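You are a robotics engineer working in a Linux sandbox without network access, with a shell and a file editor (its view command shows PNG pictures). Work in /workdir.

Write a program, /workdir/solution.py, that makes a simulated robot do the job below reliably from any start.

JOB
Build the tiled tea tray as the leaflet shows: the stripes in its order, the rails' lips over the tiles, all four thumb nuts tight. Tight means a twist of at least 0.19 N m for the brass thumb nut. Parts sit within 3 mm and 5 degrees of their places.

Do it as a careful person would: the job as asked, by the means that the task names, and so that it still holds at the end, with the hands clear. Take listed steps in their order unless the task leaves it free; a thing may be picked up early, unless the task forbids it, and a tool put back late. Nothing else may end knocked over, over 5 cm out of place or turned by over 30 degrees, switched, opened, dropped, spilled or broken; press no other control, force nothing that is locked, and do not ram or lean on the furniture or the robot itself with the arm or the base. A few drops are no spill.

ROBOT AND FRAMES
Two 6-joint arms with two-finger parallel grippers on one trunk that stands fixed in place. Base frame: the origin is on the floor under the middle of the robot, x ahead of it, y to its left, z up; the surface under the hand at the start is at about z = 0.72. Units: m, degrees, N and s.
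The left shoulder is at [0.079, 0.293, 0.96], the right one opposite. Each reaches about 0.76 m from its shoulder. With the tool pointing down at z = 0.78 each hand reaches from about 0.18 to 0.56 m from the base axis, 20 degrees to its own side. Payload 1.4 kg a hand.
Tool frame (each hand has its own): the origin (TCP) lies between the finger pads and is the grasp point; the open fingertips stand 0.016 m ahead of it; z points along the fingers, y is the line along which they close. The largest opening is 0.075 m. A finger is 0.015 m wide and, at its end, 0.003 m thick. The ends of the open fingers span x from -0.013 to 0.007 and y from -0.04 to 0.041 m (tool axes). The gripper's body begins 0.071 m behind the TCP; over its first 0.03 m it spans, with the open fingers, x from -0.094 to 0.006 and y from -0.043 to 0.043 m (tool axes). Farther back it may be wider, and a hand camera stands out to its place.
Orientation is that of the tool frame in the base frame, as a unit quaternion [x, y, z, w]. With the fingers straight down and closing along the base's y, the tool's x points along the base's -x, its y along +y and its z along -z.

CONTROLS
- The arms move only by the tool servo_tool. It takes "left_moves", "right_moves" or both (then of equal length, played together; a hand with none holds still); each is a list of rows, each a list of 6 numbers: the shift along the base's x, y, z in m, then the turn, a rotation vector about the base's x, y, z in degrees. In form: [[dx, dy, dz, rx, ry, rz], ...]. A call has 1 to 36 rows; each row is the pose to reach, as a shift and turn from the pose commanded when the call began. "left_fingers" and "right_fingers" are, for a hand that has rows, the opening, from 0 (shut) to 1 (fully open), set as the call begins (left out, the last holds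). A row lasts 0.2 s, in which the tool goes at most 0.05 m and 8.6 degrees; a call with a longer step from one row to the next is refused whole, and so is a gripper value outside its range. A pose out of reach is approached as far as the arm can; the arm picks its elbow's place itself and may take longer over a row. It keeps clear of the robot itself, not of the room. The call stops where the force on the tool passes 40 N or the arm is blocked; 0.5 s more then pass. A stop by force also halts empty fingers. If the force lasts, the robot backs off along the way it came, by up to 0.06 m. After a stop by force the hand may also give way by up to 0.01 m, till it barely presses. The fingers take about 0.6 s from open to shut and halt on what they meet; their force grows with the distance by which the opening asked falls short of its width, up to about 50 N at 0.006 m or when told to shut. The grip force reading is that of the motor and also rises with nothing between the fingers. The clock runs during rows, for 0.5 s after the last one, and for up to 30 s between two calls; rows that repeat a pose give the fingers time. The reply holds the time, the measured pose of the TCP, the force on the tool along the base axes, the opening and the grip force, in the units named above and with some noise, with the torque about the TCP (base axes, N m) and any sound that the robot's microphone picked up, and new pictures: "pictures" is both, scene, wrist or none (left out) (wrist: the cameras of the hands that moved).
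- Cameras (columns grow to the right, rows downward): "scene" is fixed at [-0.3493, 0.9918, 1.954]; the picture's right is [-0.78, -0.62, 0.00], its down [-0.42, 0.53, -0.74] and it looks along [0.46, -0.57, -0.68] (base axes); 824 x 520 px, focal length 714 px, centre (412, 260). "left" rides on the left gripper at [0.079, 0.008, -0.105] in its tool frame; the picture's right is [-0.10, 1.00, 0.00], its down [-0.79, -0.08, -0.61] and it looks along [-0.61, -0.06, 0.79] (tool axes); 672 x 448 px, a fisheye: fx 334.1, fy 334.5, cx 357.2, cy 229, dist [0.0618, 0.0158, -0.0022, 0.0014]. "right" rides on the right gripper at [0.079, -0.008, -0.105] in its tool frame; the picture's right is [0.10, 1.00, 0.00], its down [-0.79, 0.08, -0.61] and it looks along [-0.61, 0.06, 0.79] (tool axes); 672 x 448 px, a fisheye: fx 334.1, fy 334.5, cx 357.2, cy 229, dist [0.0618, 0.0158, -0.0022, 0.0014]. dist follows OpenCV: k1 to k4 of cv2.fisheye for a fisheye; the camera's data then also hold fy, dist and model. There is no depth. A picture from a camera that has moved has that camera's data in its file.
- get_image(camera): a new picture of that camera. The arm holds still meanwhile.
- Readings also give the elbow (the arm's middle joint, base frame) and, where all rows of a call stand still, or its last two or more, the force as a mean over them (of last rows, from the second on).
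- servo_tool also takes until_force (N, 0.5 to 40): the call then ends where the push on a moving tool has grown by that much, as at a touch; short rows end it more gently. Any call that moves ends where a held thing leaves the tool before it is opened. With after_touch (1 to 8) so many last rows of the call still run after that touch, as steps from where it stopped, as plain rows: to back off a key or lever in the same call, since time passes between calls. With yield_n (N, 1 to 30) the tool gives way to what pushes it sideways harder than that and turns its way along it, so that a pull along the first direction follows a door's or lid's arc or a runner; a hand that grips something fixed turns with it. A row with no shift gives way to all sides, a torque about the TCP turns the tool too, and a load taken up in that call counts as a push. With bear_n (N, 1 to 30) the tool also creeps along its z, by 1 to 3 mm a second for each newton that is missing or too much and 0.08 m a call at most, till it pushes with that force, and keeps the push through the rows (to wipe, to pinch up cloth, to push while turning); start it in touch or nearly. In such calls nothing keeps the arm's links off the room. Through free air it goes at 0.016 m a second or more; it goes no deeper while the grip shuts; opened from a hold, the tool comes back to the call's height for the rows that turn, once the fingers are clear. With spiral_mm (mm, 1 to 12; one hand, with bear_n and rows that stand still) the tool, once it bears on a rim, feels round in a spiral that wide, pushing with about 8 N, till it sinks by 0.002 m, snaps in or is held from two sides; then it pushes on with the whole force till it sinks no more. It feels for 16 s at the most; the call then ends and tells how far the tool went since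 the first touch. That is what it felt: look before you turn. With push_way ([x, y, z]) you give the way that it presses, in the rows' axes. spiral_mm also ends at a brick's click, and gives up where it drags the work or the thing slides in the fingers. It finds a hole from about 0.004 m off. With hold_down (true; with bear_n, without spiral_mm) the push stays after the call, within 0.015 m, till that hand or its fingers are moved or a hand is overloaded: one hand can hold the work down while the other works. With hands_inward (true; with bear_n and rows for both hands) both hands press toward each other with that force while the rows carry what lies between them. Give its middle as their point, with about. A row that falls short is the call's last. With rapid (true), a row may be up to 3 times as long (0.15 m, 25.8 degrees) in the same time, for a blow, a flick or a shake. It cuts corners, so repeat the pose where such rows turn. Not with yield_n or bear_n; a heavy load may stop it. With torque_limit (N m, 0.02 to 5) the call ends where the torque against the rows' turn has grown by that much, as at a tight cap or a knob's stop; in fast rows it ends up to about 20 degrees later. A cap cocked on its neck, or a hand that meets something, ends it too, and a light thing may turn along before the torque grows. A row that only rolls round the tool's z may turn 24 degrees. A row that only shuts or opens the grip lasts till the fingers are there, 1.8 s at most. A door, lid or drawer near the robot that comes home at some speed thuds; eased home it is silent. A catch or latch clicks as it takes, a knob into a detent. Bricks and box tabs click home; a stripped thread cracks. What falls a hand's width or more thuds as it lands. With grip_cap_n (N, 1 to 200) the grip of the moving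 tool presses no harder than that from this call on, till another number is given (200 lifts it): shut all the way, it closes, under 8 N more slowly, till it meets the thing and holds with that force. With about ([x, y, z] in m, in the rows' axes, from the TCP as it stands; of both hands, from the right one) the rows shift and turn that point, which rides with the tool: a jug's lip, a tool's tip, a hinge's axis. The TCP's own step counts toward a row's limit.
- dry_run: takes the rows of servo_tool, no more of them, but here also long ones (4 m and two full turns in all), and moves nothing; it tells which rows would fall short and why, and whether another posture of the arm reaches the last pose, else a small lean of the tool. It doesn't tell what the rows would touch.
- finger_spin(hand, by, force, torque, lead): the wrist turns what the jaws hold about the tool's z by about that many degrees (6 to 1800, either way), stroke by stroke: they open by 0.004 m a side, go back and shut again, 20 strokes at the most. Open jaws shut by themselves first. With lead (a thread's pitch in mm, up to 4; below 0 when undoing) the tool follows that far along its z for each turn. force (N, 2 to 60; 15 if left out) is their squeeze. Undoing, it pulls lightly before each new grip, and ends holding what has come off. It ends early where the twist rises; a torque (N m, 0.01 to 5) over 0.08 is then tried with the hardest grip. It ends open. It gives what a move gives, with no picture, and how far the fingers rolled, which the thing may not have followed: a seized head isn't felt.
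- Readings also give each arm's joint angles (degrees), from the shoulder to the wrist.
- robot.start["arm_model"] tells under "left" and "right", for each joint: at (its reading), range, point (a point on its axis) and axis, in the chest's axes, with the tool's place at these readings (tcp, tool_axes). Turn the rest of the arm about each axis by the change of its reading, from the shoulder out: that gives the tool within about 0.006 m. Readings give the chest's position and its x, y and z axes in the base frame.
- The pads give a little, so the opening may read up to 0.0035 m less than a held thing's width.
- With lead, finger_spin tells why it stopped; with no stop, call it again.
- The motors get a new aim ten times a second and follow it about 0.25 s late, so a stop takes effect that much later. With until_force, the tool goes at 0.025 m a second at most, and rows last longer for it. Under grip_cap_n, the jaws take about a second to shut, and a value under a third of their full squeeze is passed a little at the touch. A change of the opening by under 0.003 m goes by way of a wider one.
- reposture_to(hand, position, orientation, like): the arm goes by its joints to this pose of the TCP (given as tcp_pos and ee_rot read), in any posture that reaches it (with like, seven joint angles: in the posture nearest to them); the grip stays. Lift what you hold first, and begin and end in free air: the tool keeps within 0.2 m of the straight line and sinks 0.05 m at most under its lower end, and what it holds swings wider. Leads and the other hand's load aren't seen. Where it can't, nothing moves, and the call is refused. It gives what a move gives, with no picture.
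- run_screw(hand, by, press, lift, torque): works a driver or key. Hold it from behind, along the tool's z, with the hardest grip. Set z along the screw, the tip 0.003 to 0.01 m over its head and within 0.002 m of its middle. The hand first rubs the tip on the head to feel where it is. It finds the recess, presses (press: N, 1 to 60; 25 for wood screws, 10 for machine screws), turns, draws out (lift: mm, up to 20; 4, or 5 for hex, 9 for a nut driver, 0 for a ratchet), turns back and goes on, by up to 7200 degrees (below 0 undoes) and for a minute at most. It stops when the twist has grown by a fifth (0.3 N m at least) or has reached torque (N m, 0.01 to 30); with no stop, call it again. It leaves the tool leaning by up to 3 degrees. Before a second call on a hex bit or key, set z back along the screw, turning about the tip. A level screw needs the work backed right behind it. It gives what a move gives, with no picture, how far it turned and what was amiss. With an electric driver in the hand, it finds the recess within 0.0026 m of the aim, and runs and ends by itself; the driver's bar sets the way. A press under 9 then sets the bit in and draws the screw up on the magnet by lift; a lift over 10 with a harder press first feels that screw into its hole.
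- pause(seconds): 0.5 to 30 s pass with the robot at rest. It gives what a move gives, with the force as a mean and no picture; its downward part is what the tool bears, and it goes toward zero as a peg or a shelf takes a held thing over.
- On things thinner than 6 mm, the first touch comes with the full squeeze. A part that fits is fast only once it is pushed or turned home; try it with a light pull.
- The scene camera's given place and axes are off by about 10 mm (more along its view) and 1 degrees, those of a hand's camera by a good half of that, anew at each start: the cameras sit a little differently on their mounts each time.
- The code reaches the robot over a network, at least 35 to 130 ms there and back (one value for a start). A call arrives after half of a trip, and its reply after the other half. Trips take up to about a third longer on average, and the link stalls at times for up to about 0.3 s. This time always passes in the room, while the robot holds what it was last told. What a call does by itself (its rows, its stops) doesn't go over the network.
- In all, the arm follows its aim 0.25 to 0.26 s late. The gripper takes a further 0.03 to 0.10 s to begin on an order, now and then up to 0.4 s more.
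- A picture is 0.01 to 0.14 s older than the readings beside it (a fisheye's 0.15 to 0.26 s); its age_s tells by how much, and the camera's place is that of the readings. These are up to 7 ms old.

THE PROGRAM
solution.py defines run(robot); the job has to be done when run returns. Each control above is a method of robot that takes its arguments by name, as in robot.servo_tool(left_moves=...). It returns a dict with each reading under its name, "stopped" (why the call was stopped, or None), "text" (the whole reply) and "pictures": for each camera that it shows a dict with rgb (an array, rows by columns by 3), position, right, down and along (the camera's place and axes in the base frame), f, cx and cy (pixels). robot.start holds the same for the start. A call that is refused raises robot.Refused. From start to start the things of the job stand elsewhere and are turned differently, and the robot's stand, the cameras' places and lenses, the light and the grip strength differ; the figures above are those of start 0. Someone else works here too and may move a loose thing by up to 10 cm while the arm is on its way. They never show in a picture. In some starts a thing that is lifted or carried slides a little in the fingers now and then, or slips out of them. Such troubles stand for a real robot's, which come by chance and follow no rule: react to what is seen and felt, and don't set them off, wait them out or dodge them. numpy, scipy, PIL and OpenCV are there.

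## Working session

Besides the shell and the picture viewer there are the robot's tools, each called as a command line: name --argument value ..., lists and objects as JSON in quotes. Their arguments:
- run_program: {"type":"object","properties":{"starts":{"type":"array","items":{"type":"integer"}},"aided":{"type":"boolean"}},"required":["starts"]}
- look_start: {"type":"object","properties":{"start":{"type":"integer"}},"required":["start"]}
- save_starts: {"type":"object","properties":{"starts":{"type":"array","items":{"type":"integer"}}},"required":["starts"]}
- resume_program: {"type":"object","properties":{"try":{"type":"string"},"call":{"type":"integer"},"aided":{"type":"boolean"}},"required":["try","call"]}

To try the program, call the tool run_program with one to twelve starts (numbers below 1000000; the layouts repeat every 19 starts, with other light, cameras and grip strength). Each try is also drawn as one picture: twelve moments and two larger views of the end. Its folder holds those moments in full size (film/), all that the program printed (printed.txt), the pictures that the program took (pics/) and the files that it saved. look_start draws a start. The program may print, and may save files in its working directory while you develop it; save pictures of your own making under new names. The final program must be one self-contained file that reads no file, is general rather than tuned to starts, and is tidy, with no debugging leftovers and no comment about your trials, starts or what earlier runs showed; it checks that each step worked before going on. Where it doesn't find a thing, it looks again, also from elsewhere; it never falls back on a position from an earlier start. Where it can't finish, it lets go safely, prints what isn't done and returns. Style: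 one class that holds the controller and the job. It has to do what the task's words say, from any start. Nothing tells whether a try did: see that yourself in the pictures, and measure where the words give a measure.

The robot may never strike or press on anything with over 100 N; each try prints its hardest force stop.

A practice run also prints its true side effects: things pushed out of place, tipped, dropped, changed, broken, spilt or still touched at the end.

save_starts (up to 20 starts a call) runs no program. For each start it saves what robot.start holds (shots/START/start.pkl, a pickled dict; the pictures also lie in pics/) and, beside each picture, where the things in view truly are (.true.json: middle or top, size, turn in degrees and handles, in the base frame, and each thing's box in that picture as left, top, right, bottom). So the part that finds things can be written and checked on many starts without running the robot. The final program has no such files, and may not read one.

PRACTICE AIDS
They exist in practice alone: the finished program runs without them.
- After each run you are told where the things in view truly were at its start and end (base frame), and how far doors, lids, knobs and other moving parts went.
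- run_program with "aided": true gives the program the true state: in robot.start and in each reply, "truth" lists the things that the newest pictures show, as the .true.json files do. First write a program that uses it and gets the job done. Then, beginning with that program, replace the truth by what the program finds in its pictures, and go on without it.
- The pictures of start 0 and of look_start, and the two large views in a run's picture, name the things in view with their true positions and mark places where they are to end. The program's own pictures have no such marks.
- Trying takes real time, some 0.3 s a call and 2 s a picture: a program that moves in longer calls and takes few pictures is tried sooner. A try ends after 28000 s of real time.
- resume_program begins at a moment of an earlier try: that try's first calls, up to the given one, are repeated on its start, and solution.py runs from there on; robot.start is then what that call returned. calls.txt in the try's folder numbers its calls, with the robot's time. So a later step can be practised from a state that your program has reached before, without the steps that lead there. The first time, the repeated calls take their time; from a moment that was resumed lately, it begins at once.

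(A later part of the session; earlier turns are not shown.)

```bash
cd /workdir; cat src/e_search.py
```

```text
# ---------------------------------------------------------------- finding things on the table

PLAN_STEP, CLUTTER_HEIGHT = 0.002, 0.085


def plan_view(views, origin, half, z=TABLE + 0.014, step=PLAN_STEP):
    """The log colours of a level square round the origin's pose, blended from the views."""
    grid = apply(flat_pose(*origin[:2, 3], z, yaw_of(origin)), ground_grid(-np.array(half), half, 0.0, step))
    total, weights = np.zeros(grid.shape, np.float32), np.zeros(grid.shape[:2], np.float32)
    for view in views:
        pixels, sight = project(view, grid), view.pose[:3, 3] - grid
        weight = sample(view.clear, pixels, True) * (sight[..., 2] / (sight * sight).sum(-1)) ** 4
        total += weight[..., None] * log_colour(balanced(view, sample(view.image, pixels)))
        weights += weight
    return Record(colour=total / np.maximum(weights, 1e-9)[..., None], seen=weights > 0, grid=grid)


def turned(plan, image, angle):
    """The image turned so that the direction at that angle runs along its rows; also a function
    from a place in it to the point on the table."""
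    rows, columns = image.shape[:2]
    c, s = np.cos(angle), np.sin(angle)
    size = np.array([abs(c) * rows + abs(s) * columns, abs(s) * rows + abs(c) * columns]).astype(int)
    matrix = np.array([[s, c], [c, -s]])
    matrix = np.c_[matrix, np.array([columns, rows]) / 2 - matrix @ size / 2]
    image = cv2.warpAffine(image, matrix, tuple(size.tolist()), flags=cv2.INTER_LINEAR | cv2.WARP_INVERSE_MAP)
    corner = plan.grid[0, 0]
    axes = np.array([plan.grid[0, 1] - corner, plan.grid[1, 0] - corner])
    return image, lambda row, column: corner + np.stack([column, row, np.ones_like(row)], -1) @ matrix.T @ axes


def peaks_of(score, floor, count):
    rows, columns = np.nonzero((score > floor) & (score >= cv2.dilate(score, np.ones((7, 7)))))
    order = np.argsort(-score[rows, columns])[:count]
    return rows[order], columns[order]


def find_board(views, origin, half):
    """The board's rough pose, its front toward the robot, or None."""
    step = 0.006
    plan = plan_view(views, origin, half, TABLE + FRAME_TOP, step)
    walnut = np.minimum(1.5 * walnut_in(plan.colour), 1) * plan.seen
    wood = likeness(plan.colour, (0, 0, 0), (0.6, 0.06, 0.12)) * plan.seen
    best, pose = 0.4, None
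    for angle in np.arange(0, np.pi, 4 * DEG):
        image, place = turned(plan, np.dstack([walnut, 0.3 * wood - walnut]).astype(np.float32), angle)
        inner, outer = cv2.blur(image, (55, 31)), cv2.blur(image[..., 1], (63, 39))
        score = inner[..., 0] + (outer * 63 * 39 - inner[..., 1] * 55 * 31) / (63 * 39 - 55 * 31)
        if score.max() > best:
            best, middle = score.max(), place(*np.unravel_index(score.argmax(), score.shape))
            pose = flat_pose(*middle[:2], TABLE, angle + yaw_of(origin))
    if pose is not None and pose[:2, 1] @ pose[:2, 3] < 0:
        pose = pose @ about(2, np.pi)
    return pose


def block(kind, pose, boxes):
    return Record(kind=kind, pose=pose, boxes=np.array(boxes))


def find_mats(plan):
    """The green mats, as things with a pose and a box."""
    green = (likeness(plan.colour, COLOURS['mat'], (0.6, 0.07, 0.12)) > 0.3).astype(np.uint8) * plan.seen
    green = cv2.morphologyEx(green, cv2.MORPH_OPEN, np.ones((2, 2)))
    count, labels = cv2.connectedComponents(cv2.dilate(green, np.ones((19, 19))))
    mats = []
    for label in range(1, count):
        points = plan.grid[(labels == label) & (green > 0)][:, :2]
        if len(points) * PLAN_STEP ** 2 > 0.01:
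            middle, size, angle = cv2.minAreaRect(points.astype(np.float32))
            mats.append(block('mat', flat_pose(*middle, TABLE, angle * DEG),
                              [box(size[0] / 2 - MM, size[1] / 2 - MM, 0, MAT_HEIGHT)]))
    return mats


def find_clutter(plan, board, things):
    """Whatever else stands beside or behind the kit, as rows of boxes."""
    bare = likeness(cv2.blur(plan.colour, (3, 3)), (-0.1, 0, -0.03), (0.9, 0.05, 0.055)) > 0.25
    local = apply(inverse(board.pose), plan.grid)
    other = ~bare & plan.seen & (local[..., 1] > -0.07)
    other &= (ground_height(plan.grid.reshape(-1, 3), things, 0.006) == TABLE).reshape(other.shape)
    other = (cv2.blur(other.astype(np.float32), (7, 7)) > 0.5).astype(np.uint8)
    other = cv2.morphologyEx(other, cv2.MORPH_OPEN, np.ones((19, 19)), borderValue=0)
    count, labels = cv2.connectedComponents(other)
    clutter = []
    for label in range(1, count):
        u, v = local[labels == label][:, :2].T
        bands = np.floor((v - v.min()) / 0.01)
        if len(u) * PLAN_STEP ** 2 > 0.004:
            clutter.append(block('clutter', board.pose, [
                [(u[bands == k].min(), v[bands == k].min(), 0), (u[bands == k].max(), v[bands == k].max(), CLUTTER_HEIGHT)]
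                for k in np.unique(bands)]))
    return clutter


def find_strips(plan, shapes):
    """Guesses at where strips of each (length, width) lie, as rows of score, x, y, yaw and colour.
    A strip needs a step of colour along both sides and at both ends."""
    scale = np.float32([1, 4, 2.5])
    image = plan.colour * scale
    heading = np.arctan2(*(plan.grid[1, 0] - plan.grid[0, 0])[1::-1])
    guesses = {shape: [np.zeros((0, 7))] for shape in shapes}
    for angle in np.arange(0, np.pi, 3 * DEG) if shapes else ():
        colour, place = turned(plan, image, angle)
        streaks, bands = cv2.blur(colour, (31, 1))[:, ::2], cv2.blur(colour, (2, 5))[:, ::2]
        sides = ((np.roll(streaks, 1, 0) - np.roll(streaks, -1, 0)) ** 2) @ np.ones(3, np.float32)
        ends = ((np.roll(bands, 1, 1) - np.roll(bands, -1, 1)) ** 2) @ np.ones(3, np.float32)
        sides, ends = (np.log(0.05 + g / (g + 0.008)) for g in (sides, cv2.dilate(ends, np.ones((1, 2)))))
        for length, width in shapes:
            end, piece = round(length / 4 / PLAN_STEP), round((length / 2 - 0.035) / 2 / PLAN_STEP)
            low, high = int(width / 2 / PLAN_STEP), round(width / PLAN_STEP) - int(width / 2 / PLAN_STEP)
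            loose = (sides + cv2.dilate(sides, np.ones((3, 1)))) / 2
            pair = np.roll(loose, low, 0) + np.roll(loose, -high, 0)
            score = pair + sum(np.roll(term, way * shift, 1)
                               for term, shift in ((pair, piece), (ends, end)) for way in (-1, 1))
            rows, columns = peaks_of(score, -6.5, 60)
            spots = np.clip(columns[:, None] + np.linspace(-piece, piece, 5).astype(int), 0, score.shape[1] - 1)
            inside = np.median(streaks[rows[:, None], spots], 1) / scale
            guesses[length, width].append(np.c_[score[rows, columns], place(rows, 2 * columns)[:, :2],
                                                np.full(len(rows), heading + angle), inside])
    return {shape: np.vstack(rows) for shape, rows in guesses.items()}


def find_beige(plan):
    """Rows of x, y and yaw, best first, where a strip of a wide tile's size is yellower and brighter than
    all round it.  Little else tells a beige tile from the table's wood."""
    glow = np.clip(0.05 + 0.3 * plan.colour[..., 0] - plan.colour[..., 2], 0, 0.2) * plan.seen
    glow *= likeness(plan.colour, COLOURS['beige'], (0.9, 0.1, 1))
    heading, guesses = np.arctan2(*(plan.grid[1, 0] - plan.grid[0, 0])[1::-1]), []
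    for angle in np.arange(0, np.pi, 3 * DEG):
        image, place = turned(plan, glow.astype(np.float32), angle)
        sides, ends = cv2.blur(image, (65, 3)), cv2.blur(image, (5, 13))
        around = np.array([np.roll(band, way * shift, axis)
                           for band, shift, axis in ((sides, 11, 0), (ends, 40, 1)) for way in (-1, 1)])
        score = cv2.blur(image, (69, 15)) - (around.max(0) + around.mean(0)) / 2
        rows, columns = peaks_of(score, 0.01, 8)
        guesses.append(np.c_[score[rows, columns], place(rows, columns)[:, :2], np.full(len(rows), heading + angle)])
    guesses = np.vstack(guesses)
    return guesses[np.argsort(-guesses[:, 0]), 1:]


def find_discs(plan):
    """Places, best first, where a brass patch of a nut's size lies."""
    brass = likeness(plan.colour, COLOURS['brass'], (0.9, 0.3, 0.45)) * np.clip(-plan.colour[..., 2] / 0.4, 0, 1)
    brass = (brass * plan.seen).astype(np.float32)
    score = cv2.GaussianBlur(brass, (0, 0), 3) - cv2.GaussianBlur(brass, (0, 0), 9)
    return plan.grid[peaks_of(score, 0.12, 30)][:, :2]


def ground_height(points, things, margin=0.0):
    """The height of what lies under each point; the things count as wider by the margin."""
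    heights = np.full(len(points), TABLE)
    if not len(points):
        return heights
    middle = points[:, :2].mean(0)
    radius = norm(points[:, :2] - middle).max() + 2 * margin
    for thing in things:
        if norm(thing.pose[:2, 3] - middle) > radius + norm(np.abs(thing.boxes).max((0, 1))):
            continue
        local = apply(inverse(thing.pose), points)
        for low, high in thing.boxes:
            over = ((local[:, :2] > low[:2] - margin) & (local[:, :2] < high[:2] + margin)).all(1)
            if over.any():
                local[:, 2] = high[2]
                heights = np.where(over, np.maximum(heights, apply(thing.pose, local)[:, 2]), heights)
    return heights


def resting_pose(part, x, y, yaw, things, margin=0.0, rolls=False):
    """How the part lies there: on the two places that carry it, on both sides of its middle.
    If it rolls, it also leans sideways as far as that lowers it."""
    pose = flat_pose(x, y, TABLE, yaw)
    if part.kind == 'nut':
        return flat_pose(x, y, ground_height(pose[None, :3, 3], things, margin)[0], yaw)
    along = np.linspace(-0.49, 0.49, 40) * part.size[0]
    across = (np.linspace(-0.46, 0.46, 9) if rolls else np.array([-0.3, 0.3])) * part.size[1]
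    spots = np.stack(np.broadcast_arrays(along, across[:, None], 0.0), -1).reshape(-1, 3)
    ground, poses = ground_height(apply(pose, spots), things, margin).reshape(len(across), 40), []
    for roll in np.arange(-36, 37, 4) * DEG if rolls else (0,):
        heights = (ground - across[:, None] * np.tan(roll)).max(0)
        slopes = (heights[20:] - heights[:20, None]) / (along[20:] - along[:20, None])
        middles = heights[20:] - slopes * along[20:]
        pair = np.unravel_index(middles.argmax(), middles.shape)
        poses.append(flat_pose(x, y, middles[pair], yaw) @ about(1, -np.arctan(slopes[pair])) @ about(0, roll))
    return min(poses, key=lambda pose: pose[2, 3])


def settle_part(part, things):
    """Takes the scatter out of a part's height and tilt, if it lies level on the things."""
    rest = resting_pose(part, *part.pose[:2, 3], yaw_of(part.pose), things, -0.002)
    step = difference(rest, part.pose)
    if rest[2, 2] > 0.9999 and abs(step[2]) < 0.003 and norm(step[3:]) < max(3 * DEG, 0.003 / part.size[0]):
        part.pose = rest


def part_freedom(part):
    """How a part may differ from its pose; one that lies level stays so."""
    if part.kind == 'nut' and part.place is not None:
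        return freedom_of(0.3, 0.3, 1.5, 0, 0, 0)
    play, tilted = part.play, part.pose[2, 2] < 1 - 1e-9
    turn = 0 if part.kind == 'nut' else 0.06 * play / part.size[0]
    return freedom_of(play, play, 0.5 * tilted, 0.6 * tilted, 0.3 * tilted, turn, axes=part.pose)


def colours_at(view, spots, parts):
    """Log colours of those spots that the view shows and the parts do not hide."""
    pixels = project(view, spots)
    shown = (sample(view.clear, pixels, True) > 0) & ~hidden(spots, view.pose[:3, 3], parts)
    return log_colour(balanced(view, sample(view.image, pixels)))[shown]


def top_colours(views, part, others):
    """Log colours of the part's top, one row for each spot and view."""
    spots = ground_grid(-0.4 * part.size, 0.41 * part.size, part.size[2], 0.006)[:, :3].reshape(-1, 3)
    return np.vstack([np.zeros((0, 3))] + [colours_at(view, apply(part.pose, spots), [part, *others]) for view in views])


def yellower(views, part):
    """By how much the part's top is yellower than the bare wood round it, if there is any."""
    ring, steps = ground_grid(-part.size / 2 - 0.016, part.size / 2 + 0.017, 0.0, 0.003).reshape(-1, 3), []
    ring = ring[(np.abs(ring[:, :2]) > part.size[:2] / 2 + 0.005).any(1)]
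    for view in views:
        top, around = top_colours([view], part, []), colours_at(view, apply(part.pose, ring), [part])
        wood = around[likeness(around, (-0.05, 0, 0), (0.25, 0.05, 0.09)) > 0.3]
        if len(top) > 20 and len(wood) > 20:
            steps.append(np.median(wood[:, 2]) - np.median(top[:, 2]))
    return np.mean(steps or [np.inf])


def colour_name(colours, names):
    """The name that fits the colours best.  Glare only adds blue, so the yellower spots count."""
    if not len(colours):
        return None
    typical = np.r_[np.median(colours[:, :2], 0), np.percentile(colours[:, 2], 25)]
    return max(names, key=lambda name: likeness(typical, COLOURS[name], (0.6, 0.09, 0.14)))


def clearness(views, part, others):
    """From 0 to 1: how clearly the part shows in the views where it is thought to lie."""
    groups = support(views, part, others)
    if 0 not in groups or groups[0][1] < 8:
        return 0.0
    if part.kind == 'nut':
        return groups[0][0]
    ends = [share for group, (share, count) in groups.items() if group > 0 and count >= 3]
    return float(np.sqrt(groups[0][0] * np.mean(ends or [0.3])))


def shift_to_edges(views, part, others, freedom, reach, pivot=None):
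    edges = [edge for edge in (measure(view, part, others, reach) for view in views) if edge]
    if edges:
        pivot = part.pose[:3, 3] if pivot is None else pivot
        part.pose = nudged(part.pose, search_step(edges, pivot, freedom, reach), pivot)


def brass_window(view, centre):
    """Lines of sight round a point, each with its vote from -1 to 1 for brass."""
    sight, steps = unit(centre - view.pose[:3, 3]), np.arange(-0.021, 0.0211, 0.0014)
    right = unit(np.cross(view.pose[:3, 1], sight))
    offsets = (steps[:, None, None] * np.cross(sight, right) + steps[:, None] * right).reshape(-1, 3)
    pixels = project(view, centre + offsets)
    colour = log_colour(balanced(view, sample(view.image, pixels)))
    votes = np.clip((-colour[:, 2] - colour[:, 1] / 2 - 0.5) / 0.15, -1, 1)
    votes *= sample(view.clear, pixels, True) * (colour[:, 0] > -2.3) * (colour[:, 0] < 0.4)
    return Record(centre=centre, offsets=np.float32(offsets), votes=votes,
                  rays=np.float32(unit(centre + offsets - view.pose[:3, 3])))


def meets_nut(window, middles, axes, margin=0.0):
    """For each nut, given by the middle of its rim and its axis: which of the window's lines meet it."""
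    points, rays, middles, axes = window.offsets, window.rays, np.float32(middles - window.centre), np.float32(axes)
    height, climb = axes @ points.T - (axes * middles).sum(1)[:, None], axes @ rays.T + 1e-7
    a, b = 1.000001 - climb ** 2, (points * rays).sum(1) - middles @ rays.T - height * climb
    c = (points ** 2).sum(1) - 2 * middles @ points.T + (middles ** 2).sum(1)[:, None] - height ** 2
    met = False
    for radius, low, high in ((NUT_RADIUS, -NUT_RIM / 2, NUT_RIM / 2), (NUT_BOSS, -NUT_MIDDLE, 0)):
        ends = (low - margin - height) / climb, (high + margin - height) / climb
        nearest = np.clip(-b / a, np.minimum(*ends), np.maximum(*ends))
        met = met | (c + nearest * (2 * b + a * nearest) < (radius + margin) ** 2)
    return met


def nut_depth(upness):
    """How far a nut reaches below the middle of its rim, by the upward part of its axis."""
    slant = np.sqrt(np.maximum(1 - upness ** 2, 0))
    return np.maximum(NUT_RADIUS * slant + NUT_RIM / 2 * np.abs(upness), NUT_BOSS * slant + NUT_MIDDLE * upness)


def nut_merit(views, windows, nut, others):
    """From 0 to 1: how well the nut's rim and hole lie on edges, and its shape on the brass."""
    middle, axis, fits = apply(nut.pose, [NUT_MIDDLE * UP]), nut.pose[None, :3, 2], []
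    for window in windows:
        core, body, hull = (meets_nut(window, middle, axis, margin)[0] for margin in (-0.003, 0, 0.003))
        fits.append((window.votes[body & ~core].sum() - window.votes[hull & ~body].sum()) / max((hull & ~core).sum(), 1))
    groups = support(views, nut, others)
    rim, hole = (groups.get(group, groups.get(0, (0, 0)))[0] for group in (0, 1))
    return (0.15 + 0.55 * rim + 0.3 * hole) * np.clip(np.mean(fits) + 0.15, 0, 1.05)


def leaning_poses(windows, ground):
    """Poses in which a nut that leans any way on that ground best covers the brass."""
    poses = []
    for heading in np.arange(5) * 72 * DEG:
        def nuts(guesses):
            tilts = 55 * DEG * about(2, heading)[:2, 0] + 22 * DEG * guesses[:, 2:]
            axes = np.c_[unit(tilts) * np.sin(norm(tilts))[:, None], np.cos(norm(tilts))]
            return np.c_[windows[0].centre[:2] + 0.003 * guesses[:, :2], ground + nut_depth(axes[:, 2])], axes

        def score(guesses, _):
            votes = np.mean([meets_nut(window, *nuts(guesses)) @ window.votes for window in windows], 0)
            return votes - 1.5 * (guesses ** 2).sum(1)

        (middle,), (axis,) = nuts(best_guess(score, 4, 60)[None])
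        poses.append(rigid(middle - NUT_MIDDLE * axis, unit(np.cross(UP, axis)) * np.arccos(axis[2])))
    return poses


def fit_nut(views, nut, under, others, spread, reach):
    """Fits a loose nut, which may stand upright, lean on an edge or lie on its rim.  Returns its merit."""
    x, y, _ = middle = apply(nut.pose, NUT_MIDDLE * UP)
    windows, tries = [brass_window(view, middle) for view in views], []
    if not any((window.votes > 0).sum() > 60 for window in windows):
        return 0.0
    around = ground_height(middle + ground_grid((-0.012, -0.012), (0.013, 0.013), 0.0, 0.004).reshape(-1, 3), under)
    grounds = sorted(set(np.round(np.sort(around)[[6, 24, 42]], 3)))
    for ground in grounds:
        nut.pose = flat_pose(x, y, ground, 0)
        shift_to_edges(views, nut, others, freedom_of(spread, spread, 0.4, 0, 0, 0), reach)
        polish(views, [nut], [movable(nut, freedom_of(2, 2, 0.5, 0, 0, 0))], others, (1.5, 1.1))
        tries.append((nut_merit(views, windows, nut, others), nut.pose))
    if max(merit for merit, _ in tries) < 0.72:
        for nut.pose in [pose for ground in grounds for pose in leaning_poses(windows[:3], ground)]:
            freedom = freedom_of(1, 1, 0.7, 5, 5, 0, axes=nut.pose)
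            polish(views, [nut], [movable(nut, freedom, apply(nut.pose, NUT_MIDDLE * UP))], others, (2, 1.3))
            tries.append((nut_merit(views, windows, nut, others) - 0.05 - (nut.pose[2, 2] > np.cos(15 * DEG)), nut.pose))
    merit, nut.pose = max(tries, key=lambda attempt: attempt[0])
    return merit


def fit_loose(views, part, under, others, spread=4.0, reach=9):
    """Fits a part that lies about where its pose says, on those things.  Returns how clearly it shows."""
    def fit(pose, spread):
        part.pose, turn = pose, 0.07 * spread / part.size[0]
        shift_to_edges(views, part, others, freedom_of(spread, spread * 0.7, 0.4, 0, 0, turn, axes=pose), reach)
        shift_to_edges(views, part, others, freedom_of(2 * spread, 0, 0, 0, 0, 0, axes=part.pose), 2 * reach)
        freedom = freedom_of(2, 2, 0.5, 1.5 + 4 * (abs(pose[2, 1]) > 0.1), 0.4, 1, axes=part.pose)
        polish(views, [part], [movable(part, freedom)], others, (1.5, 1.1))
        return clearness(views, part, others), part.pose

    if part.kind == 'nut':
        return fit_nut(views, part, under, others, spread, reach)
    tries = [fit(part.pose, spread)]
    if part.place is None:
        if part.kind == 'rail':
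            tries.append(fit(part.pose @ flat_pose(0, 0.005, 0, np.pi), spread / 2))
        found, tried = part.pose, [part.pose]
        for margin, rolls in itertools.product((0.005, -0.005, 0.0), (False, True)):
            pose = resting_pose(part, *found[:2, 3], yaw_of(found), under, margin, rolls)
            if all(np.abs(pose - other)[2] @ (*part.size[:2] / 2, 0, 1) > 0.0012 for other in tried):
                tried.append(pose)
                merit, pose = fit(pose, spread / 2)
                tries.append((merit - 0.05 * rolls, pose))
    merit, part.pose = max(tries, key=lambda attempt: attempt[0])
    return merit


def best_views(views, point, count=4):
    """The views that show the point best."""
    def merit(view):
        around = point + np.array([(0.04, 0, 0), (-0.04, 0, 0), (0, 0.04, 0), (0, -0.04, 0), (0, 0, 0)])
        sight = view.pose[:3, 3] - point
        return sample(view.clear, project(view, around), True).mean() ** 2 * sight[2] / (sight @ sight)

    return [view for view in sorted(views, key=merit, reverse=True)[:count] if merit(view) > 0]


def overlap(part, other):
    """The share of the part's middle line that lies within the other part."""
    line = np.linspace(-0.45, 0.45, 15)[:, None] * (part.size[0], 0, 0) + (0, 0, part.size[2] / 2)
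    local = apply(inverse(other.pose) @ part.pose, line) - (0, 0, other.size[2] / 2)
    return (np.abs(local) < other.size / 2 + (0, 0.002, 0.001)).all(1).mean()


def distinct(places, count):
    """The first so many of the rows (x, y, yaw) that are not much like an earlier one."""
    chosen = []
    while len(places) and len(chosen) < count:
        chosen.append(places[0])
        step = places - places[0]
        places = places[(norm(step[:, :2]) > 0.015) | (np.abs(wrap(step[:, 2], np.pi)) > 12 * DEG)]
    return chosen


def guess_places(plan, wanted, known):
    """For each wanted (kind, colour), the likeliest places apart from the known parts: (name, x, y, yaw)."""
    sizes = {name: tuple(make_part(*name).size[:2]) for name in sorted(set(wanted), key=KIT.index)}
    strips = find_strips(plan, {size for name, size in sizes.items() if name[0] != 'nut'})
    loose, guesses = [part for part in known if part.kind != 'board' and part.place is None], []
    for name, size in sizes.items():
        if name[0] == 'nut':
            lists = [np.array([(x, y, 0) for x, y in find_discs(plan)]).reshape(-1, 3)]
        else:
            spread = (0.6, 0.25, 0.5) if name[0] == 'bar' else (0.6, 0.08, 0.17)
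            like = likeness(strips[size][:, 4:], COLOURS[name[1] or 'walnut'], spread)
            order = np.argsort(-strips[size][:, 0] - np.log(like + 1e-9))
            lists = [strips[size][order[like[order] > 0.1], 1:4]] + ([find_beige(plan)] if name[1] == 'beige' else [])
        for places in lists:
            places = distinct(places[ground_height(places * (1, 1, 0), loose) == TABLE],
                              5 + 2 * wanted.count(name) + 6 * (len(sizes) < 3))
            guesses += [(rank, name, *place) for rank, place in enumerate(places)]
    return [guess[1:] for guess in sorted(guesses, key=lambda guess: guess[0])]


def fit_guess(views, name, x, y, yaw, known, mats):
    """The part of that shape that lies about there, with the colour that it shows, or None.
    One that seems to lie squarely on its like must show more clearly, as the edges may be the lower one's."""
    part, views = make_part(*name), best_views(views, np.array([x, y, TABLE + 0.01]))
    part.pose = resting_pose(part, x, y, yaw, mats + known) @ rigid((0, -0.0025 * (part.kind == 'rail'), 0))
    merit = fit_loose(views, part, mats + known, known)
    if merit < 0.4:
        return None
    if part.kind == 'nut':
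        part.merit = merit
        return part
    own = [colour for colour in WIDTHS if WIDTHS[colour] == part.size[1]] if part.kind == 'tile' else ['walnut']
    colour = colour_name(top_colours(views, part, known), own + ['mat', 'walnut', 'beige'])
    if colour not in own or colour == 'beige' and part.pose[2, 3] < TABLE + 0.003 and yellower(views, part) < 0.015:
        return None
    part = make_part(part.kind, colour if part.kind == 'tile' else None, part.pose)
    sunk = Record(size=part.size, pose=raised(part.pose, -part.size[2]))
    part.merit = merit - 0.2 * any(overlap(sunk, other) > 0.5 for other in known
                                   if (other.kind, other.colour) == (part.kind, part.colour))
    return part if part.merit > 0.4 else None


def doubtful(part):
    return part.merit < (0.57 if part.colour == 'beige' else 0.48)


def find_parts(views, plan, wanted, known, mats, hints=()):
    """Finds as many as it can of the wanted (kind, colour) pairs, apart from the known parts."""
    found = []
    for name, x, y, yaw in [*hints, *guess_places(plan, wanted, known)]:
        sure = [part for part in found if part.merit > 0.62]
        guess = make_part(*name)
        guess.pose = resting_pose(guess, x, y, yaw, mats + known)
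        if (sum((part.kind, part.colour) == name for part in sure) < wanted.count(name) + (name[0] == 'bar')
                and all(overlap(guess, part) < 0.3 or part.size[0] < guess.size[0] for part in sure)):
            found += filter(None, [fit_guess(views, name, x, y, yaw, known, mats)])
    chosen, wanted = [], list(wanted)
    for part in sorted(found, key=lambda part: -part.merit - 0.5 * (part.kind == 'rail')):
        if (part.kind, part.colour) in wanted and all(overlap(part, other) < 0.3 for other in chosen + known):
            wanted.remove((part.kind, part.colour))
            chosen.append(part)
    return chosen


def align_views(views, board, parts):
    """Fits the views and the parts to one another.  Returns each view's information matrix."""
    freedom = freedom_of(5, 5, 5, 1, 1, 1)
    free = [movable(view, freedom) for view in views]
    for view in views:
        edges = [edge for edge in (measure(view, part, [], 9) for part in (board, *parts)) if edge]
        if edges:
            pivot = np.vstack([edge.points for edge in edges]).mean(0)
            view.pose = nudged(view.pose, -search_step(edges, pivot, freedom_of(3, 3, 2, 0.4, 0.4, 0.4), 9), pivot)
    free += [movable(part, freedom_of(4, 4, 0.4, 0.5, 0.3, 1.5, axes=part.pose)) for part in parts]
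    information, scale = polish(views, [board, *parts], free, widths=(3, 2, 1.3)), np.linalg.inv(freedom)
    return [scale.T @ information[k:k + 6, k:k + 6] @ scale for k in range(0, 6 * len(views), 6)]


def find_moved(views, board, load):
    """The motion of a board that has been moved with its load, or None."""
    shape, origin, best = tuple(board.size[:2]), board.pose, (0.45, None)
    guesses = find_strips(plan_view(views, origin, (0.3, 0.24), TABLE + FRAME_TOP), [shape])[shape]
    for _, x, y, yaw in guesses[np.argsort(-guesses[:, 0])[:12], :4]:
        motion = flat_pose(x, y, TABLE, yaw_of(origin) + wrap(yaw - yaw_of(origin), np.pi)) @ inverse(origin)
        view = Record(**dict(vars(views[0]), pose=inverse(motion) @ views[0].pose))
        share = register(view, load, load, freedom_of(6, 6, 1, 0.2, 0.2, 2), origin[:3, 3], 14) or 0.0
        if share > best[0]:
            moved = views[0].pose @ inverse(view.pose) @ origin
            best = share, flat_pose(*moved[:2, 3], TABLE, yaw_of(moved)) @ inverse(origin)
    return best[1]


def seated_freedom(part):
    return freedom_of(1.5, 1, 1, 1 if part.kind == 'tile' else 0.3, 0.14 / part.size[0], 0.5, axes=part.pose)


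def fit_seated(views, part, others):
    """Fits a part that should lie flat but may ride on something with a side or an end.
    Returns how clearly it shows."""
    start, tries = part.pose, []
    lifts = [(0, 0, 0)] + [(0, way, 0.004) for way in (-1, 1)] + [(1, way, 0.009) for way in (-1, 1) if part.kind == 'tile']
    for axis, way, lift in lifts:
        low = -way * part.size[axis] / 2 * np.eye(3)[axis]
        turn = np.cross(-unit(low), UP) * np.arcsin(lift / part.size[axis])
        part.pose = start @ nudged(np.eye(4), np.r_[0, 0, 0, turn], low)
        shift_to_edges(views, part, others, seated_freedom(part) * (1.5 if lift else 0.7), 9)
        polish(views, [part], [movable(part, seated_freedom(part))], others, (1.5, 1.1))
        tries.append((clearness(views, part, others) - 0.03 * (lift > 0), part.pose))
        if tries[0][0] > 0.7:
            break
    merit, part.pose = max(tries, key=lambda attempt: attempt[0])
    return merit


def highest_side(part):
    """The middle of that lower edge of the part which lies highest."""
    middles = apply(part.pose, np.array([(1, 0, 0), (-1, 0, 0), (0, 1, 0), (0, -1, 0)]) * part.size / 2)
    return middles[middles[:, 2].argmax()]
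```

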